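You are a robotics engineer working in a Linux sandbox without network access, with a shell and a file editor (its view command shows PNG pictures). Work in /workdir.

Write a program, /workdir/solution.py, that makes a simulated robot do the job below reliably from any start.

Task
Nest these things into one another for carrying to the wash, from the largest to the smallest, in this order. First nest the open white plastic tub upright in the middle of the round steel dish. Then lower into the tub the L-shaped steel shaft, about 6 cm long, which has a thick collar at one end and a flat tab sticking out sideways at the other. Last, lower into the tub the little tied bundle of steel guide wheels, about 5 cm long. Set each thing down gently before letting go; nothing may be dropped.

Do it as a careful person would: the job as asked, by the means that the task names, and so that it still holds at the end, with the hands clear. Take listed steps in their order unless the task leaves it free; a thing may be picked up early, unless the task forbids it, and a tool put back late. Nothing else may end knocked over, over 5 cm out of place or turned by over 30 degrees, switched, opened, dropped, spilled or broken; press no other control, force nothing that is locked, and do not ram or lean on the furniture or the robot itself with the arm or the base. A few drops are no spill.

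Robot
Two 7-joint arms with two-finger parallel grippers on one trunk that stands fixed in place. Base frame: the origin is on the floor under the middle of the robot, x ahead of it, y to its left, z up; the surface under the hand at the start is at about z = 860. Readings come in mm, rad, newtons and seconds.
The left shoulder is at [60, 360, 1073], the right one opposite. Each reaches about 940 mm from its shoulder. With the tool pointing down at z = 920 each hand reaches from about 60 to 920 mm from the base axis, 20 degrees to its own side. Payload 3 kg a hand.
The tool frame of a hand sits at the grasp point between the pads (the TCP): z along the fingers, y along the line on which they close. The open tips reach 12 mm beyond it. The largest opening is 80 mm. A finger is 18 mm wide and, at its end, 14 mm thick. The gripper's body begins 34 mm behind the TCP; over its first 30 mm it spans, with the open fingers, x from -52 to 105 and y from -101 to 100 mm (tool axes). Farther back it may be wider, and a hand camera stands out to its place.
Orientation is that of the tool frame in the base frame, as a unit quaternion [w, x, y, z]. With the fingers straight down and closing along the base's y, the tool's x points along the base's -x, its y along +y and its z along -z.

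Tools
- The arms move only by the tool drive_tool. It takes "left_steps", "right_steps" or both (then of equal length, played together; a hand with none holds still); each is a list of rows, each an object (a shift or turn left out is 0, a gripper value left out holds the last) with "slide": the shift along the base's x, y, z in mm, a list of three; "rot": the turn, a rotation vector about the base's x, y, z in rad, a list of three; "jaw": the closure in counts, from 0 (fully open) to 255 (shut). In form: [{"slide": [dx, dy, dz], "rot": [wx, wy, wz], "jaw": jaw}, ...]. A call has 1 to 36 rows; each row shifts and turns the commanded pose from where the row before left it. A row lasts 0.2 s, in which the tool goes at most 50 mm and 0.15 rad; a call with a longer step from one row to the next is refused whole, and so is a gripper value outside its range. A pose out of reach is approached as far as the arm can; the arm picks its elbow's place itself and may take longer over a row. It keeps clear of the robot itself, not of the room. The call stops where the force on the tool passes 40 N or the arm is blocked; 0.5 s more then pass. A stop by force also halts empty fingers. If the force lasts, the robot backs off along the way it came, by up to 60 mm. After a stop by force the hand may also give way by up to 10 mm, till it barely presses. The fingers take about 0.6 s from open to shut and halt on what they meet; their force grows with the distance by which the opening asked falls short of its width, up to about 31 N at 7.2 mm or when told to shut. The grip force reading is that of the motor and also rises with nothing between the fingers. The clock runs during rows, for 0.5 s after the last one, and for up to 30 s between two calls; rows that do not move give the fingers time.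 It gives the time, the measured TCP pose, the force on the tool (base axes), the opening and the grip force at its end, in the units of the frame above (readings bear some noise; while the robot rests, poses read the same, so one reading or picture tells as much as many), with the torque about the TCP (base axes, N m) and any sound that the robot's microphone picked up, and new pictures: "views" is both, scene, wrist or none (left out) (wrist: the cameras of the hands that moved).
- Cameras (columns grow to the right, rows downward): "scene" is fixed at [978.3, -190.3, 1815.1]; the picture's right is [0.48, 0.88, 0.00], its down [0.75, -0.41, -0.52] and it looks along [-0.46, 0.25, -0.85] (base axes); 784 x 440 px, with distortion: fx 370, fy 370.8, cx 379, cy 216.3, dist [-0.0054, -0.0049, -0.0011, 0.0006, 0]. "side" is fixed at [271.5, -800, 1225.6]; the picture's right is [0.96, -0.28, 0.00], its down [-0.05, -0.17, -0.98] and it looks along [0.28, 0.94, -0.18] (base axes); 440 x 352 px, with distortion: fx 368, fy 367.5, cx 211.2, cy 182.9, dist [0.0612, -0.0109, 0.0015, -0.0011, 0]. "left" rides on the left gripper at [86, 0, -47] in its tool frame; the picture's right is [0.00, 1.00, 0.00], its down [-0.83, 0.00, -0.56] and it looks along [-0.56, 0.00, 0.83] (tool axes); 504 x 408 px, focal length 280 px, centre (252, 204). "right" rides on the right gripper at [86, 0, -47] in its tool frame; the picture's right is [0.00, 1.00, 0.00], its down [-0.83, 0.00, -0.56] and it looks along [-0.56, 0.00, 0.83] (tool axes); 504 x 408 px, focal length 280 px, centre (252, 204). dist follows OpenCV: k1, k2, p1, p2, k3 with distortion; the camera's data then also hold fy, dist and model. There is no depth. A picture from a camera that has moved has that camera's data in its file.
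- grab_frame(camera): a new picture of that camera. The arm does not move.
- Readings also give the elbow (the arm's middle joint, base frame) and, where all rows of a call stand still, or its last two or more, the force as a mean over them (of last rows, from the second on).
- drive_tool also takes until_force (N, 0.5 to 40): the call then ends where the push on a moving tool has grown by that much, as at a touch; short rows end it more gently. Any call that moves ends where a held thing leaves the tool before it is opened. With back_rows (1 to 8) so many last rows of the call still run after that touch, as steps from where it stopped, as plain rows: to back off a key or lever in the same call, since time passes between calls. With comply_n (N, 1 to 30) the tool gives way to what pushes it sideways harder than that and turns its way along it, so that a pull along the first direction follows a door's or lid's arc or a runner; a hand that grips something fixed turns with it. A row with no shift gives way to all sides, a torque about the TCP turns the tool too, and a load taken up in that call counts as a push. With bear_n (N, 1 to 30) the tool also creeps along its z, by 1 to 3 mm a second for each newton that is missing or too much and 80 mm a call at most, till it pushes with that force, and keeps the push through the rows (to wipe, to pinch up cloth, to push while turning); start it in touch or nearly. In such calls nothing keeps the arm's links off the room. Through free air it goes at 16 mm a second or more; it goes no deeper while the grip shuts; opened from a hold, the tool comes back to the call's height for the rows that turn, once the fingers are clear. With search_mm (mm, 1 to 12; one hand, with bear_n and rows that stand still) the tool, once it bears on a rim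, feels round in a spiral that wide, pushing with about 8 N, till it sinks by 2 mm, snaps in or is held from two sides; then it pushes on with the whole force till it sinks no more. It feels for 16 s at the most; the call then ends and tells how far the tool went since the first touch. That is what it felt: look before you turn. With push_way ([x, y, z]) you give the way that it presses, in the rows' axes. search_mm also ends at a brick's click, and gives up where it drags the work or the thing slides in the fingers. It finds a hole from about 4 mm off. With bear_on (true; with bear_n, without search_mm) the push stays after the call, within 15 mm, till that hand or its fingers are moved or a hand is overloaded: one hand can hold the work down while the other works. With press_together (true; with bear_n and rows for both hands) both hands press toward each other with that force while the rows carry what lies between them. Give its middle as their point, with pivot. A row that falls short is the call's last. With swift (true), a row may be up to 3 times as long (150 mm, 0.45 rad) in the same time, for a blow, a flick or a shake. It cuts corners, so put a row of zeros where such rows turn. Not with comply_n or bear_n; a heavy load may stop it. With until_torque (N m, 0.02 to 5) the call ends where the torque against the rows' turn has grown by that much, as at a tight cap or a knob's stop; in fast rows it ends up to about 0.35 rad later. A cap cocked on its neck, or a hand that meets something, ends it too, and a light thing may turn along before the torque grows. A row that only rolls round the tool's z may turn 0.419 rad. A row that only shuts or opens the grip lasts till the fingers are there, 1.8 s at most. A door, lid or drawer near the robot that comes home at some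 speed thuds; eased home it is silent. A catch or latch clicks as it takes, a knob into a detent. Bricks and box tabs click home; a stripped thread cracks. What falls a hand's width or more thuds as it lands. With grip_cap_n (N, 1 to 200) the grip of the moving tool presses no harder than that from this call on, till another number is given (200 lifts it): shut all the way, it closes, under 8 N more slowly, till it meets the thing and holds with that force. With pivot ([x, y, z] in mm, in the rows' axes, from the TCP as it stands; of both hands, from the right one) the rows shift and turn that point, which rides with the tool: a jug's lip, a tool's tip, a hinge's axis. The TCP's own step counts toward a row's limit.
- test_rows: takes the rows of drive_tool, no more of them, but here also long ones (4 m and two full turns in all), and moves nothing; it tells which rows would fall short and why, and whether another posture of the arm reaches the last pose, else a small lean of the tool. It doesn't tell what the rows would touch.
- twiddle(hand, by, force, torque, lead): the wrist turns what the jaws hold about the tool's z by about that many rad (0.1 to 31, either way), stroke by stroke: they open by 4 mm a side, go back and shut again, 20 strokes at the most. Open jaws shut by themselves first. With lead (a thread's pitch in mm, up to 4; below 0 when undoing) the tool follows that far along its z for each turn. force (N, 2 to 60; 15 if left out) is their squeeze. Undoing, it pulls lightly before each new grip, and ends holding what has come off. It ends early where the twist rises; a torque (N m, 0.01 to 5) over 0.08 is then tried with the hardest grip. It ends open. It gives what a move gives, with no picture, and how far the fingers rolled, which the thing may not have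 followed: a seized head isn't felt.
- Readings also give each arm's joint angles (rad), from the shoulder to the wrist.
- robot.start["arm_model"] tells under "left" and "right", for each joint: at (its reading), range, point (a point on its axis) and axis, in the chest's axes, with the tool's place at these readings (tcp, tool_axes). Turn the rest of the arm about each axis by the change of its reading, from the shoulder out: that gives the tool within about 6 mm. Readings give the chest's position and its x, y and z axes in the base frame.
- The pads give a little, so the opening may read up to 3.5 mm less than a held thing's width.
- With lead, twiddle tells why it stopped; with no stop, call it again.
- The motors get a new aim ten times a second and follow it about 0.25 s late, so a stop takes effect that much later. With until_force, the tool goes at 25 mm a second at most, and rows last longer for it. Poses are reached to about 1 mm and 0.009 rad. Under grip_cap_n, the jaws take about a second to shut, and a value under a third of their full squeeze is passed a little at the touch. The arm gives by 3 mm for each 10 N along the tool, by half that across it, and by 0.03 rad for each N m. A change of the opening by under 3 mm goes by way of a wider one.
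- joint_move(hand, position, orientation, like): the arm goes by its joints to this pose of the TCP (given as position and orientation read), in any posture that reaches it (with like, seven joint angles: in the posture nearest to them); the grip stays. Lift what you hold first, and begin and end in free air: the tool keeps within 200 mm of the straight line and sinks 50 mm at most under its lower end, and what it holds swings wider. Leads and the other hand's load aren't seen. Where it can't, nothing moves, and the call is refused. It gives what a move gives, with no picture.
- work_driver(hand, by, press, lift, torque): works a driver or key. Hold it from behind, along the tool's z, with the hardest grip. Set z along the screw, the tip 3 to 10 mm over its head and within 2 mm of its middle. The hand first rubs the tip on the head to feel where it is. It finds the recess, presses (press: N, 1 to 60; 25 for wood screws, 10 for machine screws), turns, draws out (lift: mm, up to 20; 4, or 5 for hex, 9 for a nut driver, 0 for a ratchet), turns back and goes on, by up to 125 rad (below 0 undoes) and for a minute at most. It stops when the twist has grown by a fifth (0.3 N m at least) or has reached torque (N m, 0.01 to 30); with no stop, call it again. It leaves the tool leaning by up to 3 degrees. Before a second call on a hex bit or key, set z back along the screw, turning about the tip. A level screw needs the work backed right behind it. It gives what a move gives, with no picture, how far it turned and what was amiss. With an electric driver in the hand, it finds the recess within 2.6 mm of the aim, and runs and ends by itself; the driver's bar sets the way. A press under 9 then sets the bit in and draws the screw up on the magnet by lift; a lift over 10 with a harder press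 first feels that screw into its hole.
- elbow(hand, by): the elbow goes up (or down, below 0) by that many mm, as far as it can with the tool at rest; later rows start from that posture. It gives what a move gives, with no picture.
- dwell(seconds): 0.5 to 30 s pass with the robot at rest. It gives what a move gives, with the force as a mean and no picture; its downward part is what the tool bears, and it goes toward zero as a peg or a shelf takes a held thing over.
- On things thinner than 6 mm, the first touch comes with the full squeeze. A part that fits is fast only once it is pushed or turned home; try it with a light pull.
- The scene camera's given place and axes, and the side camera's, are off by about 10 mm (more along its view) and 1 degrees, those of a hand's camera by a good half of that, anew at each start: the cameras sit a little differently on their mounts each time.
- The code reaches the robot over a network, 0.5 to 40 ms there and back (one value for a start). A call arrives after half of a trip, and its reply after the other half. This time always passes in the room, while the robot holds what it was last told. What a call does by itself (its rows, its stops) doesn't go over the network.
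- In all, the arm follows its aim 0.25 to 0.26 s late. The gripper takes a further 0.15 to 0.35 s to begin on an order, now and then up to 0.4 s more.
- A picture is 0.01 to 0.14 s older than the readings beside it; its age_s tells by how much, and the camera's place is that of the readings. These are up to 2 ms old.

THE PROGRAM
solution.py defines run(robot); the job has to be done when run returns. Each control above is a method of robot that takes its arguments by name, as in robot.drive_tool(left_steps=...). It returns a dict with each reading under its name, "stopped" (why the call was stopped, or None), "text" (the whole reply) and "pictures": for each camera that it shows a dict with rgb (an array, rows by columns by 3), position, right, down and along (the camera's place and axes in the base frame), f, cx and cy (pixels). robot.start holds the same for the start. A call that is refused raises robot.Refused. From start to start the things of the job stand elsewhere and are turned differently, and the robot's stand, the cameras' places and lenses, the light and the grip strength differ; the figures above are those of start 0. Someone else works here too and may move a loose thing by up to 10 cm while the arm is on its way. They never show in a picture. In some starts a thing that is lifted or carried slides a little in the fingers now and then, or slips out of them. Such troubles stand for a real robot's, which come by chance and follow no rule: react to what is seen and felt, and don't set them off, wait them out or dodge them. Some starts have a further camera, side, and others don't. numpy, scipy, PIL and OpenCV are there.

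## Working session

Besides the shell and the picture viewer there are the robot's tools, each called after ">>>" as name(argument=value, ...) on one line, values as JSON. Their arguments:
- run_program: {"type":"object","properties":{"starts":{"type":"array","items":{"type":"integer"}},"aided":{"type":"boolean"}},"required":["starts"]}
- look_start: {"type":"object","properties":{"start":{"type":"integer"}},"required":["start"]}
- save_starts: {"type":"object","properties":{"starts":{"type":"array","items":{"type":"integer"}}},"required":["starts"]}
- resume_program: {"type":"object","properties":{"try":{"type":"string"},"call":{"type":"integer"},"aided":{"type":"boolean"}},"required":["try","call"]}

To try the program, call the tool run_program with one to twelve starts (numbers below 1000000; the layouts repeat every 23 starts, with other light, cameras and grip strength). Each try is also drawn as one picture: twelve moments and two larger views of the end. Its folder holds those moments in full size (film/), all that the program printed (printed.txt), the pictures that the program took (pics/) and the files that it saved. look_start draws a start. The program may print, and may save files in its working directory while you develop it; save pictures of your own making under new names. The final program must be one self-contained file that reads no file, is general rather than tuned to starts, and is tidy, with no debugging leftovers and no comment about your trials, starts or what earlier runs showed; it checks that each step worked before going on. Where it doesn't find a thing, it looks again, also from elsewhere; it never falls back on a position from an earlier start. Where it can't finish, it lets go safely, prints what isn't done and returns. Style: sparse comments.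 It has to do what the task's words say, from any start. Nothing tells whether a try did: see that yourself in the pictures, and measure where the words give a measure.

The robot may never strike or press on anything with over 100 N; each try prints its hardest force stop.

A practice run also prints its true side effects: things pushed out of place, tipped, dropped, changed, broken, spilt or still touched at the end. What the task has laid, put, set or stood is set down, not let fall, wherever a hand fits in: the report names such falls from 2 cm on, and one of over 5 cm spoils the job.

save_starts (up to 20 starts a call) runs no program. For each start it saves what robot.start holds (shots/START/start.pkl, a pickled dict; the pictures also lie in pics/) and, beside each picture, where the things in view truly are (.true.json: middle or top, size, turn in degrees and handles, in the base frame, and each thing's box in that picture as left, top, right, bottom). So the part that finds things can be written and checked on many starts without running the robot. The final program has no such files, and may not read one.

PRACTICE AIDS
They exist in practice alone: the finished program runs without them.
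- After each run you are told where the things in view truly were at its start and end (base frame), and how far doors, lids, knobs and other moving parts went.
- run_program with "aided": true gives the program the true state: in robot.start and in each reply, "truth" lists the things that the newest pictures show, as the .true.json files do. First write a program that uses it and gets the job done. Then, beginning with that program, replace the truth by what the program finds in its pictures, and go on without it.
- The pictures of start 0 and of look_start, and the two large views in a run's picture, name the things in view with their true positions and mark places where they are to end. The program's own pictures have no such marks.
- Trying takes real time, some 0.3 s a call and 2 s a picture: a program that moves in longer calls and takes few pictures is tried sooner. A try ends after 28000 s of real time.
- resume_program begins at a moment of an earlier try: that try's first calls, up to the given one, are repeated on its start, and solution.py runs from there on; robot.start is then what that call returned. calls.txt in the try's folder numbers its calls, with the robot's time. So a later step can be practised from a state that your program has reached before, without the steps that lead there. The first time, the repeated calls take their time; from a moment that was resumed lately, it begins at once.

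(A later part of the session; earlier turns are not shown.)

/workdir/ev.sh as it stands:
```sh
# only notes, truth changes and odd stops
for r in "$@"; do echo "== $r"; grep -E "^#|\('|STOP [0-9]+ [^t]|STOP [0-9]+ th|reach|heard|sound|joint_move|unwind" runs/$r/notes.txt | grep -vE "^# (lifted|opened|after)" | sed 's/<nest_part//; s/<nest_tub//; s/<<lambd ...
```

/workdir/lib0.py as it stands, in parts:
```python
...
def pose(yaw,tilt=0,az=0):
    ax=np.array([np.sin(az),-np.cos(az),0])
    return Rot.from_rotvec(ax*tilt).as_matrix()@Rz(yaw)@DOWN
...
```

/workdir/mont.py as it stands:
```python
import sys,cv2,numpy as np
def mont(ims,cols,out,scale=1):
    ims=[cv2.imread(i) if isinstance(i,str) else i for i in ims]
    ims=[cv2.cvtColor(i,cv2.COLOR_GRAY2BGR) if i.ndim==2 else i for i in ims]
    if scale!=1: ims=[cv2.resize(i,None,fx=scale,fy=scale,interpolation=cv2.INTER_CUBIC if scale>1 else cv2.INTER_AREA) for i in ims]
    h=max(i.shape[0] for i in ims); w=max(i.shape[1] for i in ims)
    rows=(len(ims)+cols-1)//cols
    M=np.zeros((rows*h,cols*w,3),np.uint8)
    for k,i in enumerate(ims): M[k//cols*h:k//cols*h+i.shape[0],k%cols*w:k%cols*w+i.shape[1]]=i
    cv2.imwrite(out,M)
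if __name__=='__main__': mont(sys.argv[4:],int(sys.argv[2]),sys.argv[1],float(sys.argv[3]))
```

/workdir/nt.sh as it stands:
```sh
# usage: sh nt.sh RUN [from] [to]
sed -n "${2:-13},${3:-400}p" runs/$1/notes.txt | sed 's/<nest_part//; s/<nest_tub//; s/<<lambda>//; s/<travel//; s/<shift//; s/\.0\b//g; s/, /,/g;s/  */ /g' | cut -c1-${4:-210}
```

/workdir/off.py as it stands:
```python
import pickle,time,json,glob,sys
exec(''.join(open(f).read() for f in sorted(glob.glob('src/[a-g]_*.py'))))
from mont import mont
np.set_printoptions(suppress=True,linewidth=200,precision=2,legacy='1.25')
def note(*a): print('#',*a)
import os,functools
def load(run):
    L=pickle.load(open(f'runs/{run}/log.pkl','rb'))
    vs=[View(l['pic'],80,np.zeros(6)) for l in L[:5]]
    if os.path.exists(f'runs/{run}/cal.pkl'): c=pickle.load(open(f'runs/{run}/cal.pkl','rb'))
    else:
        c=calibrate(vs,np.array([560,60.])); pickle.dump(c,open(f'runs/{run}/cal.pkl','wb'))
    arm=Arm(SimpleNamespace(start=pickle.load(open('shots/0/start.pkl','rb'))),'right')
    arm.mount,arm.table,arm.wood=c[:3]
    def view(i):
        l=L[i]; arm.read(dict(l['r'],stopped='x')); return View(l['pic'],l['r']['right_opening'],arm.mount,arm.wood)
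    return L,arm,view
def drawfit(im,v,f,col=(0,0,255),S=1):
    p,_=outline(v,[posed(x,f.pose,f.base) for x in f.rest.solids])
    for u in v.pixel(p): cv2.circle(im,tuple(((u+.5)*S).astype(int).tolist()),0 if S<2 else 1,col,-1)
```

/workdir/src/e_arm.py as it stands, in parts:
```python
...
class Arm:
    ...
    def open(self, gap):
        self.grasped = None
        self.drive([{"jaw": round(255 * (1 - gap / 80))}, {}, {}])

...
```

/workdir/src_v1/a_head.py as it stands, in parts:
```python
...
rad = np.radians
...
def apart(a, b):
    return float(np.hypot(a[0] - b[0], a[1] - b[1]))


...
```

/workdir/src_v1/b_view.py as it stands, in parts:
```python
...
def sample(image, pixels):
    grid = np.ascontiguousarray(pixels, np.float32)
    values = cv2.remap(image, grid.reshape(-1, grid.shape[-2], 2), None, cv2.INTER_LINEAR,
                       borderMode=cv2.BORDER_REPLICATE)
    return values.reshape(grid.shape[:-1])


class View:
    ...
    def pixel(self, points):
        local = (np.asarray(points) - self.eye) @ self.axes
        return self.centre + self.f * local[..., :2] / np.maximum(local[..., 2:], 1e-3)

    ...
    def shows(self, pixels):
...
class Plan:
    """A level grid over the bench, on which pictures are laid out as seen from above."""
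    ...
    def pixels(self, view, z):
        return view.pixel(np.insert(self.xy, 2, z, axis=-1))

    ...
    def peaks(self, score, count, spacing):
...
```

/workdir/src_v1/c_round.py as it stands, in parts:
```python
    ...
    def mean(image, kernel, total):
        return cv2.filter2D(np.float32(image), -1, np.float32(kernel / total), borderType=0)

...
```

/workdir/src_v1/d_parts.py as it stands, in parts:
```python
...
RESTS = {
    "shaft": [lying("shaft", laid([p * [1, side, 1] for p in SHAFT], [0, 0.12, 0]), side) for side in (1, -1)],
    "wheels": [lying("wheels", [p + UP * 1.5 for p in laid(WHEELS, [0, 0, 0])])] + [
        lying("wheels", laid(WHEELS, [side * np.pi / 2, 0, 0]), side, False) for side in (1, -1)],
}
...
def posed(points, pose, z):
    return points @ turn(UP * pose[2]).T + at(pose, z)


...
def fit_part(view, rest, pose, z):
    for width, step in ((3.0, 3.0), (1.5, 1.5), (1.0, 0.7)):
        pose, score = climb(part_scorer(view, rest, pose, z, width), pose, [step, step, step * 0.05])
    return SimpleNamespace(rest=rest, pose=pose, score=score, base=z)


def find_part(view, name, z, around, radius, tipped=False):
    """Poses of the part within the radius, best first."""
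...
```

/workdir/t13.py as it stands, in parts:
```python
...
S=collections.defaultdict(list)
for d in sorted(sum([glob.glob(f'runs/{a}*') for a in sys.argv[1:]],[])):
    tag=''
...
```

```bash
cd /workdir && python3 sm.py 011; sh ev.sh 011_start203 | head -50; sh nt.sh 011_start208 22 75 150
```

```text
011/201 140.0 MOVED:tub[-23, 57, 0]@7 MOVED:tub[-8, 22, 0]@8 g3.8 z-2 s:0,0,18,0 z-3 g20.0 L-0/-0 falls7 w:1,0,0,0 z-4 g7.6 L+0/+0 | off 1 [[-1,14,887],[10,-13,893]] j1 -0.3 j3 1.1 j7 -3.0
011/202 152.3 MOVED:tub[20, -54, 0]@7 g2.7 z-1 s:0,0,18,0 z-1 g19.9 L+1/+1 falls10 w:1,0,0,0 z-1 g7.2 L+20/+22 L+20/+21 L+21/+22 fallw25 | off 1 [[5,14,887],[22,-17,891]] j1 -0.2 j3 0.8 j7 -3.1
011/203 161.3 g4.0 z-1 !!the shaft was not found s:0,12,34,4 z-3 g21.8 L-2/+10 MOVED:shaft[5, -16, -3]@25 w:1,0,18,0 z-4 g7.6 L-1/+3 | off 1 [[14,-7,895],[-1,26,893]] j1 -0.3 j3 1.0 j7 -3.0
011/204 126.2 g4.7 z+0 s:0,0,20,0 z-2 g20.0 L+0/+1 falls8 w:1,0,4,0 z-3 g7.6 L+4/+5 | off 1 [[8,12,885],[-5,26,895]] j1 -0.4 j3 1.1 j7 -3.0
011/205 124.5 g3.6 z-1 s:0,0,20,0 z-2 g19.8 L-0/+1 falls8 w:1,0,4,0 z-3 g7.4 L+4/+5 | off 3 [[8,13,885],[-2,24,895]] j1 -0.2 j3 0.9 j7 -3.0
011/206 134.8 MOVED:tub[-15, 56, 0]@7 g4.3 z-1 s:0,0,18,0 z-2 g20.2 L+1/+1 falls9 w:1,0,0,0 z-3 g7.4 L+5/+6 | off 1 [[5,13,885],[-9,25,895]] j1 -0.3 j3 1.0 j7 -3.1
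011/207 129.8 g4.5 z-1 s:0,0,28,0 z-2 g19.6 L-1/+7 falls11 w:1,0,10,0 z-3 g7.4 L+5/+7 fallw4 | off 1 [[1,12,885],[-8,27,895]] j1 -0.1 j3 0.9 j7 -3.1
011/208 151.4 g4.3 z+0 s:0,0,26,0 z-4 g20.4 REACH@51 !!the right hand did not get to its place L-1/+7 falls10 w:1,0,10,0 z-5 g7.4 L+12/+15 REACH@88 L+4/+6 fallw4 | off 1 [[-11,-3,885],[-3,-15,895]] j1 -0.3 j3 0.8 j7 -3.1
011/209 130.2 g3.9 z-1 s:0,0,18,0 z-4 g20.2 L-1/-0 falls7 w:1,0,0,0 z-4 g7.1 L+1/+1 | off 2 [[1,13,887],[6,-16,893]] j1 -0.4 j3 1.1 j7 -3.0
011/210 128.5 g3.6 z-1 s:0,0,20,0 z-2 g19.7 L-0/+1 falls8 w:1,0,4,0 z-3 g7.1 L-0/+1 | off 2 [[1,15,887],[10,-15,893]] j1 -0.2 j3 0.8 j7 -3.1
011/211 132.6 MOVED:tub[-31, -52, 0]@7 MOVED:tub[-20, -33, 0]@8 g4.2 z-1 s:0,0,18,0 z+0 g20.4 L+2/+2 falls7 w:1,0,0,0 z-1 g7.3 L+7/+8 | off 2 [[2,13,885],[-3,26,895]] j1 -0.3 j3 1.1 j7 -3.0
011/212 130.0 g3.9 z-1 s:0,0,20,0 z-1 g20.0 L+1/+3 falls8 w:1,0,4,0 z-2 g7.3 L+6/+7 fallw4 | off 2 [[1,13,885],[-6,25,895]] j1 -0.2 j3 1.1 j7 -3.0
== 011_start203
4 PIC 0 calibrate<begin<persist [('tub',[553,-76,894],-93,0),('dish',[466,191,881],85,0),('shaft',[954,-124,869],-9,7),('wheels',[885,-120,875],97,0)]
# rim dish [(([465.9,191.4,907. ]),0.56)]
# rim tub [(([553.5,-75.4,927.9]),0.7)]
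# rim tub [(([553.2,-76. ,928.7]),0.62)]
# closed 4 [-1.2 0.77 1.53]
26 PIC 8 look_past_held<set_tub<persist [('tub',[465,193,960],-68,0)]
# rim dish [(([466.3,190.6,904.5]),0.67)]
31 PIC 9 set_tub<persist [('tub',[465,191,908],-68,0)]
# tub down True [-0.17 -0.83 -0.64] 
35 PIC 10 overlook<off_centre<centre_tub<persist [('tub',[465,190,908],-68,0)]
# rim dish [(([465.9,191.1,905.4]),0.58)]
# rim tub [(([465.4,190. ,941.7]),0.76)]
# see shaft [(([896.98,-25.86, 3.27]),0.38)] [0.35]
# see shaft [(([917.34,143.36, 5.17]),0.39)] [0.37]
# see shaft [(([729.23,-67.52, 2.92]),0.3)] [0.29]
# see shaft [(([747.51, -9.63, 5.93]),0.3)] [0.25]
# see shaft [(([ 314.29,-127.57, 1.65]),0.35)] [0.28]
# see shaft [(([313.31,137.02, 4.65]),0.37)] [0.3]
# TROUBLE the shaft was not found 
# see shaft [(([ 933.58,-128.38, 6. ]),0.54)] [0.37]
# see wheels [(([ 885.79,-119.65, 1.65]),0.64)] [0.4]
# choice shaft (cost=17.963875527655407,style=(0,12,34,4),direct=True)
# see shaft [(([ 934.03,-128.67, 6.01]),0.71)] [0.16]
# pick shaft (0,12,34,4) True [-0.97 -0.26 -2.89] 
# closed 21.8 [ 0.03 -0.36 -2.39] 
62 PIC 22 pick_part<persist [('shaft',[953,-125,922],-9,7)]
65 PIC 23 look_past_held<over_tub<lower_part<persist [('shaft',[476,199,982],10,42)]
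# rim tub [(([465.7,190. ,942.5]),0.77)]
70 PIC 24 lower_part<persist [('shaft',[474,199,898],12,39)]
# lower shaft [-4. 0. 0.] 0.33588768127161184 [0. 0. 0.] 40.70092905253802 True [-1.42 -0.07 -1.65] [-1.42 -0.07 10.05] 
72 PIC 25 let_go<lower_part<persist [('shaft',[479,183,895],23,60)]
# see wheels [(([ 885.95,-119.4 , 1.65]),0.65)] [0.28]
# choice wheels (cost=7.393450073838523,style=(1,0,18,0),direct=True)
# see wheels [(([ 887.27,-119.43, 1.66]),0.73)] []
# pick wheels (1,0,18,0) True [-0.91 -1.06 -4.19] 
88 PIC 29 pick_part<persist [('wheels',[885,-119,875],97,1)]
# closed 7.6 [ 0.49 -0.16 -2.79] 
90 PIC 30 pick_part<persist [('wheels',[886,-118,929],96,1)]
93 PIC 31 look_past_held<over_tub<lower_part<persist [('wheels',[462,214,981],7,18)]
# rim tub [(([465.5,190. ,942.6]),0.73)]
97 PIC 32 lower_part<persist [('wheels',[465,213,895],7,18)]
# lower wheels [-18. -0. 0.] -1.4644226832907836 [0. 0. 0.] 32.89792693132313 True [ 1.03 -0.7 -1.13] [ 1.03 -0.7 2.77] 
99 PIC 33 let_go<lower_part<persist [('wheels',[464,216,893],8,0)]
# rim dish [(([465.9,191.2,905. ]),0.6)]
# rim tub [(([465.3,190. ,941.3]),0.71)]
# end
19 r move<settle<pick_tub<persist 32.5 [358.7,-87.2,948.9] 27.5 [-0.1,-0.5,0.1] [ 0.1 -0.3 0.7 2.7 0.3 0.6 -1.8] 
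20 r feel_down<pick_tub<persist 34.6 [359.1,-87.3,914] 27.5 [0.1,-0.1,-0.6] [ 0.1 -0.2 0.7 2.8 0.3 0.5 -1.7] 
21 r close<pick_tub<persist 35.8 [359.2,-87.4,914] 4.3 [-0.2,-0.5,-0.4] [ 0.1 -0.2 0.7 2.8 0.3 0.5 -1.7] 
22 r close<pick_tub<persist 36.5 [359.2,-87.4,914] 4.3 [0.5,-0.8,0.2] [ 0.1 -0.2 0.7 2.8 0.3 0.5 -1.7] 
# closed 4.3 [-0.65 -0.46 -0.07]
23 r move<rise<set_tub<persist 37.9 [358.5,-86.1,979.8] 4.3 [-1,-0.2,-1.6] [ 0.1 -0.4 0.7 2.7 0.4 0.7 -1.8] 
24 r move<set_tub<persist 41.2 [493.4,275.2,979.6] 4.4 [-1,-0.3,-0.8] [ 0.6 0.9 0.6 1.2 -0.5 1.2 -1.3] 
25 PIC 8 look<look_past_held<set_tub<persist [('tub',[521,313,959],99,1)]
# rim dish [(array([521.7,311.3,904.7]),0.74)]
26 r move<set_tub<persist 43 [494.2,273.9,957.6] 4.3 [0.9,-0.1,-0.7] [ 0.6 0.9 0.6 1.2 -0.5 1.1 -1.3] 
27 r feel_down<set_tub<persist 44.3 [494,274.5,939.3] 4.3 [0.1,0.3,-1.3] [ 0.6 0.9 0.6 1.2 -0.5 1.1 -1.3] 
28 r feel_down<set_tub<persist 46.4 [494.5,274.6,928.9] 4.3 [-0.5,0.9,-1.3] [ 0.6 0.9 0.6 1.2 -0.6 1.1 -1.3] STOP 7 touch 
29 PIC 9 look<set_tub<persist [('tub',[522,313,908],99,0)]
# tub down True [0.61 1.07 0.16] 
30 r open<set_tub<persist 47.9 [494.6,274.7,929] 24.5 [-0.1,0.7,-0.1] [ 0.6 0.9 0.6 1.2 -0.6 1.1 -1.3] 
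31 r move<set_tub<persist 49.5 [491.9,271,978.3] 24.5 [-0.7,-0.3,0.4] [ 0.6 0.8 0.6 1.2 -0.5 1.2 -1.3] 
32 r move<overlook<off_centre<centre_tub<persist 52.8 [492.4,276.7,1035.7] 79.7 [0.1,-0.1,0.2] [ 0.3 0.7 0.8 1.6 -0.9 0.6 -2.5] 
33 PIC 10 look<overlook<off_centre<centre_tub<persist []
# rim dish [(array([520.9,312.1,906.7]),0.71)]
# rim tub [(array([522.3,312.9,942.6]),0.83)]
34 r move<overlook<locate_part<persist 57.3 [787.9,-118.9,1032.4] 79.7 [0.7,-0.1,-0.2] [-0.3 0.6 0.7 1.7 -0.8 0.5 -2.5] 
35 PIC 11 look<overlook<locate_part<persist []
# see shaft [(array([883.25,-78.12, 6.01]),0.62)] [0.33]
# see wheels [(array([835.52,-70.14, 1.63]),0.71)] [0.28]
# choice shaft namespace(cost=6.234133631436514,style=(0,0,26,0),direct=True)
36 r move<pick_part<persist 62.4 [879.6,-78.7,923.4] 32.6 [-0.3,0,0.2] [ 0.2 1.2 0.4 0.7 -0.8 1. -2.2] 
37 PIC 12 look<pick_part<persist []
# see shaft [(array([884.95,-79.14, 6.02]),0.72)] [0.23]
38 r move<pick_part<persist 64.8 [881.7,-79.6,894.8] 32.6 [0.3,-0.5,0.6] [ 0.2 1.2 0.4 0.7 -0.8 0.9 -2.2] 
39 r move<settle<pick_part<persist 65.5 [880.2,-77.7,894.4] 32.6 [-0.5,0.2,0.1] [ 0.2 1.2 0.4 0.7 -0.8 0.9 -2.2] 
40 r feel_down<pick_part<persist 68.5 [880.5,-77.4,875] 32.5 [0.1,-0.5,-0.2] [ 0.2 1.3 0.4 0.7 -0.8 0.9 -2.2] STOP 12 touch 
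41 PIC 13 look<pick_part<persist []
# pick shaft (0,0,26,0) True [-0.09 0.57 -4.33] 
42 r move<settle<pick_part<persist 69.2 [881.1,-78.8,877.1] 32.6 [-0.6,0.2,-0.1] [ 0.2 1.3 0.4 0.7 -0.8 0.9 -2.2] 
43 r close<pick_part<persist 70.4 [881,-78.7,877.1] 20.4 [-0.7,-0.2,0] [ 0.2 1.3 0.4 0.7 -0.8 0.9 -2.2] 
44 r close<pick_part<persist 71.1 [881,-78.7,877.1] 20.4 [0.1,0.4,0.4] [ 0.2 1.3 0.4 0.7 -0.8 0.9 -2.2] 
45 PIC 14 look<pick_part<persist [('shaft',[904,-74,869],-8,7)]
# closed 20.4 [ 0.41 -0.73 -2.23] 
46 r move<rise<pick_part<persist 72.5 [880.3,-77.4,932.4] 20.4 [-0.2,1.1,-0.2] [ 0.2 1.2 0.4 0.7 -0.8 1. -2.2] 
47 PIC 15 look<pick_part<persist [('shaft',[903,-73,924],-8,7)]
# lifted 
48 r move<over_tub<lower_part<persist 78 [620.7,210.7,1001.8] 20.4 [0.1,-0.4,-1.7] [ 0.7 0.9 0.2 0.9 -0.2 1.3 0.8] 
49 r move<over_tub<lower_part<persist 79.9 [523.7,312.8,1002.2] 20.4 [-1.1,0.1,-0.3] [ 0.9 1.2 0.2 0.4 -0.2 1.4 0.9] 
50 PIC 16 look<look_past_held<over_tub<lower_part<persist [('shaft',[510,303,984],-170,37)]
# rim tub [(array([522.3,312.6,942.2]),0.68)]
51 r move<settle<lower_part<persist 81.2 [524,312.8,1002.5] 20.4 [-0.2,0.7,-0.3] [ 0.9 1.2 0.2 0.4 -0.2 1.4 0.9] ['right hand out of reach,approached 
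52 PIC 17 look<persist []
# TROUBLE the right hand did not get to its place 
53 r move<over_tub<lower_part<persist 82.5 [525.2,312.8,1000.4] 20.4 [0.5,-0.6,0.2] [ 0.9 1.2 0.2 0.5 -0.2 1.4 0.9] 
54 PIC 18 look<look_past_held<over_tub<lower_part<persist [('shaft',[512,303,982],-171,37)]
# rim tub [(array([522.3,312.7,942.3]),0.67)]
55 r move<settle<lower_part<persist 84.5 [526.5,313.9,989.8] 20.4 [-0.1,0.6,-0.8] [ 0.9 1.2 0.2 0.4 -0.2 1.4 0.9] 
56 r feel_down<lower_part<persist 87.6 [527.8,315.2,927.6] 20.4 [-0.4,0.4,-1] [ 0.9 1.1 0.1 0.7 -0.1 1.2 0.9] 
57 r feel_down<lower_part<persist 90.3 [528.3,315.4,915.6] 20.4 [1.2,0.1,0.8] [ 0.9 1.1 0.1 0.7 -0.1 1.2 0.9] STOP 11 touch 
```

```bash
cd /workdir && grep -n "lower wheels" runs/011_start202/notes.txt | head -1; sh nt.sh 011_start202 88 135 175; python3 - <<'E'
import pickle
L=pickle.load(open('/workdir/runs/011_start202/log.pkl','rb'))
print([(i,l['tag'][5:22]) for i,l in enumerate(L)][20:])
E
```

```text
111:# lower wheels [-8.  6.  0.] 0.2609579573926194 [0.04 0.1  0.  ] 30.44430902673714 True [-0.91 -0.21 20.28] [-0.91 -0.21 21.72] 
67 r move<pick_part<persist 101.8 [759.6,-90.1,934.6] 20.3 [0.4,-0.2,-0.4] [ 0.1 0.8 0.5 1.2 -0.4 1.2 -2.6] 
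68 PIC 21 look<pick_part<persist []
# see wheels [(array([757.53,-88.94, 1.66]),0.54)] [0.32]
69 r move<pick_part<persist 103.6 [759.4,-89.9,905.2] 20.3 [0,-0.1,0.3] [ 0. 0.9 0.5 1.3 -0.4 1.1 -2.7] 
70 r move<settle<pick_part<persist 104.3 [757.2,-89.2,906.6] 20.3 [0.7,0.2,-0.8] [ 0. 0.9 0.5 1.3 -0.4 1.1 -2.7] 
71 r feel_down<pick_part<persist 107 [757.7,-88.5,889.4] 20.3 [-0.5,0.1,0.8] [ 0.1 0.9 0.5 1.3 -0.4 1.1 -2.7] STOP 11 touch 
72 PIC 22 look<pick_part<persist [('wheels',[758,-90,875],96,3)]
# pick wheels (1,0,0,0) True [ 0.17 0.44 -1.34] 
73 r move<settle<pick_part<persist 107.8 [757.3,-89.8,890.4] 20.3 [-0.4,0.2,-0.5] [ 0. 0.9 0.5 1.3 -0.4 1.1 -2.7] 
74 r close<pick_part<persist 108.9 [757.4,-89.8,890.7] 7.2 [0.3,-0.3,1] [ 0.1 0.9 0.5 1.3 -0.4 1.1 -2.7] 
75 r close<pick_part<persist 109.7 [757.4,-89.8,890.7] 7.2 [-0.9,-0.4,0.9] [ 0.1 0.9 0.5 1.3 -0.4 1.1 -2.7] 
76 PIC 23 look<pick_part<persist [('wheels',[758,-89,876],97,4)]
# closed 7.2 [-0.13 -0.86 -0.04] 
77 r move<rise<pick_part<persist 111 [756.5,-88.8,944.8] 7.2 [0,-0.3,-0.8] [ 0. 0.8 0.5 1.2 -0.4 1.2 -2.7] 
78 PIC 24 look<pick_part<persist [('wheels',[757,-88,930],97,4)]
# lifted 
79 r move<over_tub<lower_part<persist 115.7 [462.5,283.2,996.3] 7.2 [-0.2,-0.7,-0.1] [ 0.6 0.8 0.6 1.3 -0.5 1.1 -2.2] 
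80 r move<over_tub<lower_part<persist 117.5 [377.1,393,997] 7.2 [-0.6,-0.1,-0.9] [ 1. 1.2 0.5 0.5 -0.5 1.4 -2.1] 
81 PIC 25 look<look_past_held<over_tub<lower_part<persist [('wheels',[378,395,982],107,6)]
# rim tub [(array([386. ,390.5,942.6]),0.75)]
82 r move<settle<lower_part<persist 119.2 [376.5,394.6,982.4] 7.2 [0.1,-0.3,-0.6] [ 1. 1.2 0.5 0.6 -0.5 1.4 -2.1] 
83 r feel_down<lower_part<persist 122.2 [375.8,394,930.3] 7.2 [-0.4,0,0.2] [ 1. 1.1 0.5 0.7 -0.5 1.2 -2.1] STOP 12 touch 
84 PIC 26 look<lower_part<persist [('shaft',[389,404,888],43,0),('wheels',[377,396,915],107,6)]
# lower wheels [-8. 6. 0.] 0.2609579573926194 [0.04 0.1 0. ] 30.44430902673714 True [-0.91 -0.21 20.28] [-0.91 -0.21 21.72] 
85 r move<rise<lower_part<persist 123.5 [374,391.6,994.4] 7.2 [0.1,-0.2,-1.1] [ 1. 1.1 0.5 0.6 -0.5 1.4 -2.1] 
86 r move<over_tub<lower_part<persist 127.5 [386.8,381.5,994.9] 7.2 [0.2,0.3,-0.8] [ 1. 1. 0.3 0.8 -0.3 1.3 -0.4] 
87 PIC 27 look<look_past_held<over_tub<lower_part<persist [('shaft',[390,405,887],43,7),('wheels',[388,383,979],3,10)]
# rim tub [(array([386.6,390.5,942.3]),0.62)]
88 r move<settle<lower_part<persist 129 [388.8,381.4,980.5] 7.2 [0.2,0.4,-0.6] [ 1. 1. 0.3 0.8 -0.3 1.3 -0.4] 
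89 r move<settle<lower_part<persist 129.7 [389.5,380.8,982.9] 7.2 [0.1,-0.5,-0.2] [ 1. 1. 0.3 0.8 -0.3 1.3 -0.4] 
90 r feel_down<lower_part<persist 132.9 [388.2,379.1,929.3] 7.2 [-0.1,0,-0.2] [ 1. 1. 0.3 0.9 -0.3 1.1 -0.4] STOP 13 touch 
91 PIC 28 look<lower_part<persist [('shaft',[392,405,889],43,1),('wheels',[389,380,914],3,10)]
# lower wheels [10. 1.5 0. ] -1.5390333772984572 [0.04 0.1 0. ] 29.94699612095932 True [-0.17 -1.44 20.1 ] [-0.17 -1.44 21.05] 
92 r move<rise<lower_part<persist 134.4 [387.5,379.1,993.1] 7.2 [0.4,0.3,-1.5] [ 1. 1. 0.3 0.8 -0.3 1.3 -0.4] 
93 r move<over_tub<lower_part<persist 137.2 [397,382.2,994.5] 7.2 [-0.8,0.1,-0.9] [ 1. 1.1 0.4 0.6 -0.3 1.4 -1.1] 
94 PIC 29 look<look_past_held<over_tub<lower_part<persist [('shaft',[393,405,888],44,8),('wheels',[398,384,979],46,9)]
# rim tub [(array([386.4,390.8,942.6]),0.68)]
95 r move<settle<lower_part<persist 138.8 [397.8,381.5,981.7] 7.2 [0.9,0.8,-0.1] [ 1. 1.1 0.4 0.7 -0.3 1.3 -1.1] 
96 r move<settle<lower_part<persist 139.6 [397.5,382.3,982.7] 7.2 [-0.5,-1.1,-1.3] [ 1. 1.1 0.4 0.7 -0.3 1.3 -1.1] 
97 r feel_down<lower_part<persist 142.7 [396,382,930.6] 7.2 [0.3,0.4,-0.2] [ 1. 1.1 0.4 0.8 -0.4 1.2 -1.1] STOP 13 touch 
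98 PIC 30 look<lower_part<persist [('shaft',[393,405,888],45,7),('wheels',[397,383,916],46,9)]
# lower wheels [14. 1.5 0. ] -0.7896617713523117 [0.04 0.1 0. ] 30.48935993689694 True [-1.34 0.12 20.53] [-1.34 0.12 22.02] 
99 r open<let_go<lower_part<persist 144.2 [397.2,382.3,930.5] 11.2 [-0.5,-0.3,0] [ 1. 1.1 0.4 0.8 -0.4 1.2 -1.1] 
100 PIC 31 look<let_go<lower_part<persist [('tub',[387,390,908],-127,0),('shaft',[392,404,887],42,7),('wheels',[409,373,891],48,78)]
# opened 
101 r move<let_go<lower_part<persist 145.4 [397.7,381.2,958.4] 11.2 [0.5,-0.7,-0.5] [ 1. 1.1 0.4 0.8 -0.4 1.2 -1.1] 
102 r close<let_go<lower_part<persist 146.5 [397.8,381.1,958.4] 0 [-0.3,0.5,0.1] [ 1. 1.1 0.4 0.8 -0.4 1.2 -1.1] 
103 r close<let_go<lower_part<persist 147.3 [397.8,381.2,958.4] 0 [0.2,0.2,-0.1] [ 1. 1.1 0.4 0.8 -0.4 1.2 -1.1] 
[(20, 'overlook<locate_p'), (21, 'pick_part<nest_pa'), (22, 'pick_part<nest_pa'), (23, 'pick_part<nest_pa'), (24, 'pick_part<nest_pa'), (25, 'look_past_held<ov'), (26, 'lower_part<nest_p'), (27, 'look_past_held<ov'), (28, 'lower_part<nest_p'), (29, 'look_past_held<ov'), (30, 'lower_part<nest_p'), (31, 'let_go<lower_part'), (32, 'overlook<off_cent')]
```

```bash
cd /workdir && cat > t14.py <<'E'
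from off import *
L,arm,view=load('011_start203')
print(arm.wood,arm.table,[ (i,l['tag'][5:18]) for i,l in enumerate(L)][10:21])
ims=[]
for i in (11,18):
    v=view(i); print(v.eye)
    fits=find_part(v,'shaft',arm.table,v.eye,190)
    print([(f.pose.round(1).tolist(),round(f.score,2)) for f in fits[:12]])
    f=fit_part(v,RESTS['shaft'][0],[934,-128.5,6.01],arm.table); print(f.pose,f.score)
    u=v.pixel(np.array([954,-124,869.])).astype(int)
    sl=(slice(max(0,u[1]-50),u[1]+50),slice(u[0]-60,u[0]+60))
    ims.append(cv2.resize(L[i]['pic']['rgb'][:,:,::-1][sl],(480,400),interpolation=cv2.INTER_CUBIC))
    ims.append(cv2.resize(cv2.cvtColor(np.uint8(v.solid*255),8)[sl],(480,400),interpolation=cv2.INTER_CUBIC))
mont(ims,4,'v/a.png',0.8)
E
python3 t14.py
```

```text
0.19796983897686005 862.0939146574542 [(10, 'overlook<off_'), (11, 'overlook<loca'), (12, 'overlook<loca'), (13, 'overlook<loca'), (14, 'overlook<loca'), (15, 'overlook<loca'), (16, 'overlook<loca'), (17, 'persist'), (18, 'overlook<loca'), (19, 'pick_part<nes'), (20, 'pick_part<nes')]
[ 834.2  -111.31 1111.5 ]
[([897.0, -25.9, 3.3], 0.38), ([865.1, 6.7, 4.5], 0.35), ([865.9, 35.0, 2.0], 0.31), ([840.0, -120.7, 1.4], 0.29), ([896.1, -23.8, 3.4], 0.28), ([709.8, -208.9, 1.9], 0.24), ([943.8, -42.4, 4.9], 0.22), ([702.9, -169.7, 4.8], 0.21), ([740.9, -191.3, 3.7], 0.2), ([911.5, -52.3, 6.4], 0.17), ([910.9, -67.9, 0.2], 0.17), ([947.4, -68.2, 3.0], 0.16)]
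[ 933.45 -128.5     6.  ] 0.5371319055557251
[ 832.67 -110.26 1109.99]
[([933.6, -128.4, 6.0], 0.54), ([897.1, -25.5, 3.3], 0.37), ([864.2, 7.0, 4.6], 0.35), ([865.8, 35.1, 2.0], 0.29), ([895.9, -22.7, 3.5], 0.27), ([708.7, -206.2, 1.9], 0.25), ([700.9, -164.8, 4.8], 0.22), ([944.0, -44.2, 5.0], 0.21), ([739.4, -188.7, 3.6], 0.18), ([911.0, -68.7, 0.2], 0.17), ([947.6, -67.8, 3.0], 0.16), ([910.7, -50.0, 6.3], 0.16)]
[ 933.58 -128.34    6.  ] 0.541852593421936
```

View /workdir/v/a.png

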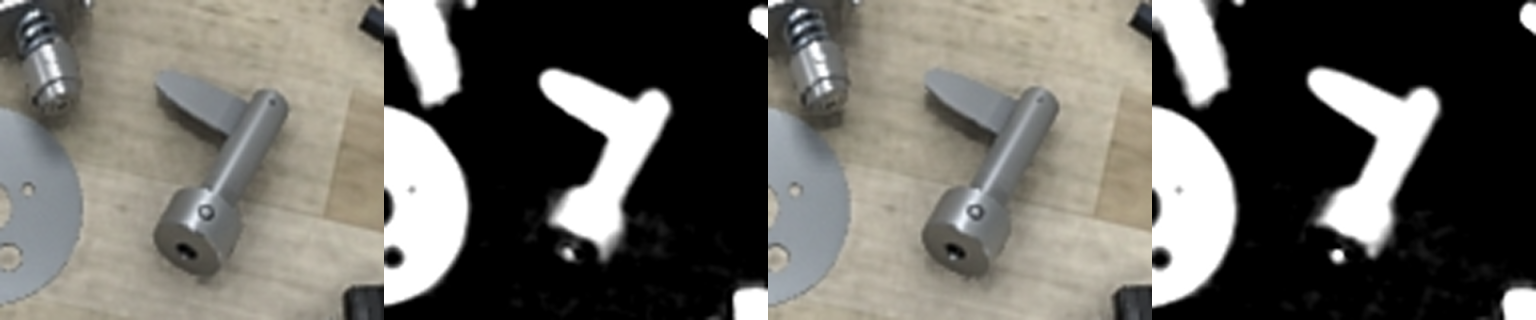

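```bash
cd /workdir && nproc && cat > t15.py <<'E'
from off import *
from multiprocessing import Pool
cv2.setNumThreads(1)
def one(run):
    L,arm,view=load(run); out=[]
    T={}
    for l in L[:5]:
        for k,t in l['truth'].items(): T[k]=t
    if 'shaft' not in T or 'wheels' not in T: return out
    stage='shaft'; first=True
    for i,l in enumerate(L):
        if 'lower_part' in l['tag']: stage='wheels'; first=True
        over='overlook<locate_part' in l['tag']
        close='pick_part' in l['tag'] and first
        if not (over or close): continue
        if close: first=False
        v=view(i)
        for name in ([stage] if close or stage=='wheels' else ['shaft','wheels']):
            c=np.array(T[name]['centre'],float)
            if name=='shaft': c=c+[-20,-4,0]
            t=time.time()
            fits=find_part(v,name,arm.table,c if close else v.eye,25 if close else 190)
            tr=[f.score for f in fits if apart(f.pose,c)<6]; fa=[f.score for f in fits if apart(f.pose,c)>=12]
            vis=apart(c,v.eye)<180 or close
            out.append((run,i,name,'close' if close else 'over' if vis else 'away',max(tr+[0]),max(fa+[0]),time.time()-t))
    return out
runs=[os.path.basename(d) for a in sys.argv[1:] for d in sorted(glob.glob(f'runs/{a}*'))]
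R=sum(Pool(8).map(one,runs),[])
for name in ('shaft','wheels'):
    for kind in ('over','close','away'):
        r=[x for x in R if x[2]==name and x[3]==kind]
        if not r: continue
        print(name,kind,len(r),'t %.1f'%np.mean([x[6] for x in r]))
        if kind!='away': print('  lowest true',[(x[0][4:].replace('start',''),x[1],round(x[4],2)) for x in sorted(r,key=lambda x:x[4])[:6]],'med %.2f'%np.median([x[4] for x in r]))
        print('  highest false',[(x[0][4:].replace('start',''),x[1],round(x[5],2)) for x in sorted(r,key=lambda x:-x[5])[:5]])
E
time python3 t15.py 009 010 011
```

```text
2
shaft over 31 t 7.0
  lowest true [('203', 11, 0), ('203', 18, 0.54), ('10', 11, 0.55), ('19', 11, 0.55), ('209', 11, 0.55), ('1234', 11, 0.56)] med 0.60
  highest false [('203', 11, 0.38), ('211', 13, 0.38), ('203', 18, 0.37), ('205', 11, 0.37), ('113', 11, 0.37)]
shaft close 30 t 4.0
  lowest true [('104', 12, 0.54), ('202', 13, 0.62), ('212', 12, 0.63), ('201', 14, 0.64), ('206', 14, 0.64), ('112', 12, 0.64)] med 0.68
  highest false [('104', 12, 0.33), ('202', 13, 0.27), ('113', 12, 0.25), ('209', 12, 0.25), ('205', 12, 0.24)]
shaft away 5 t 7.8
  highest false [('203', 12, 0.39), ('203', 16, 0.37), ('203', 15, 0.35), ('203', 13, 0.3), ('203', 14, 0.3)]
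wheels over 61 t 3.4
  lowest true [('202', 12, 0.57), ('104', 20, 0.58), ('108', 21, 0.6), ('104', 11, 0.61), ('212', 19, 0.61), ('202', 20, 0.62)] med 0.67
  highest false [('6', 11, 0.42), ('202', 12, 0.41), ('113', 20, 0.41), ('203', 11, 0.4), ('203', 18, 0.4)]
wheels close 30 t 1.9
  lowest true [('202', 21, 0.54), ('18', 21, 0.65), ('19', 21, 0.73), ('203', 27, 0.73), ('10', 21, 0.74), ('207', 20, 0.75)] med 0.81
  highest false [('18', 21, 0.37), ('114', 21, 0.34), ('202', 21, 0.33), ('212', 20, 0.26), ('210', 20, 0.21)]
wheels away 5 t 3.9
  highest false [('203', 16, 0.33), ('203', 12, 0.31), ('203', 15, 0.26), ('203', 14, 0.25), ('203', 13, 0.22)]
real	2m17.432s
user	4m19.145s
sys	0m6.617s
```

```bash
cd /workdir && sed -i 's/Pool(8)/Pool(2)/' t15.py && cat > t16.py <<'E'
from off import *
from multiprocessing import Pool
cv2.setNumThreads(1)
F={'cur':lambda i,o:i**2*(1-.8*o),'lin':lambda i,o:i*(1-.8*o),'diff':lambda i,o:i-o,'i2o1':lambda i,o:i**2*(1-o),'i15':lambda i,o:i**1.5*(1-.9*o)}
def coarse(view,name,z,around,radius,c):
    plan = Plan(np.array(around[:2]) - radius - 50, np.array(around[:2]) + radius + 50, 1.5)
    grid = plan.pixels(view, z + 9)
    solid = sample(view.solid, grid) * view.shows(grid)
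    far = np.linalg.norm(plan.xy - around[:2], axis=-1) > radius
    rest=RESTS[name][0]; I=[];O=[]
    for yaw in rad(np.arange(0, 360, 12)):
        shape = np.zeros((75, 75), np.uint8)
        for points in rest.solids:
            points = posed(points, (0, 0, yaw), -9)
            cells = (points[:, :2] ) / plan.cell + 37
            cv2.fillConvexPoly(shape, cv2.convexHull(np.int32(cells * 16)), 1, shift=4)
        halo = cv2.dilate(shape, cv2.getStructuringElement(cv2.MORPH_ELLIPSE, (7, 7))) - shape
        i,o=(cv2.filter2D(solid, -1, np.float32(k / k.sum())) for k in (shape, halo)); I.append(i);O.append(o)
    I,O=np.clip(I,0,1),np.array(O); r={}
    for k,f in F.items():
        best=f(I,O).max(0); best[far]=0
        d=[apart(plan.xy[p],c) for p in plan.peaks(best,30,8)]
        r[k]=next((n for n,x in enumerate(d) if x<7),99)
    return r
def one(run):
    L,arm,view=load(run); out=[]
    T={}
    for l in L[:5]:
        for k,t in l['truth'].items(): T[k]=t
    i=[i for i,l in enumerate(L) if 'overlook<locate_part' in l['tag']][0]
    v=view(i)
    for name in ['shaft','wheels']:
        c=np.array(T[name]['centre'],float)
        if name=='shaft': c=c+[-20,-4,0]
        out.append((name,coarse(v,name,arm.table,v.eye,190,c)))
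    return out
runs=[os.path.basename(d) for a in sys.argv[1:] for d in sorted(glob.glob(f'runs/{a}*'))]
R=sum(Pool(2).map(one,runs),[])
for name in ('shaft','wheels'):
    for k in F: print(name,k,sorted(r[k] for n,r in R if n==name)[-10:])
E
time python3 t16.py 009 010 011
```

```text
shaft cur [0, 0, 0, 0, 0, 0, 1, 1, 5, 6]
shaft lin [0, 0, 0, 0, 0, 0, 0, 0, 0, 0]
shaft diff [0, 0, 0, 0, 0, 0, 0, 0, 0, 0]
shaft i2o1 [0, 0, 0, 0, 0, 0, 0, 0, 0, 1]
shaft i15 [0, 0, 0, 0, 0, 0, 0, 0, 0, 0]
wheels cur [0, 0, 0, 0, 0, 0, 0, 0, 0, 0]
wheels lin [0, 0, 0, 0, 0, 0, 0, 0, 1, 1]
wheels diff [0, 0, 0, 0, 0, 0, 0, 0, 1, 1]
wheels i2o1 [0, 0, 0, 0, 0, 0, 0, 0, 1, 1]
wheels i15 [0, 0, 0, 0, 0, 0, 0, 0, 1, 1]
real	0m26.086s
user	0m42.351s
sys	0m3.336s
```

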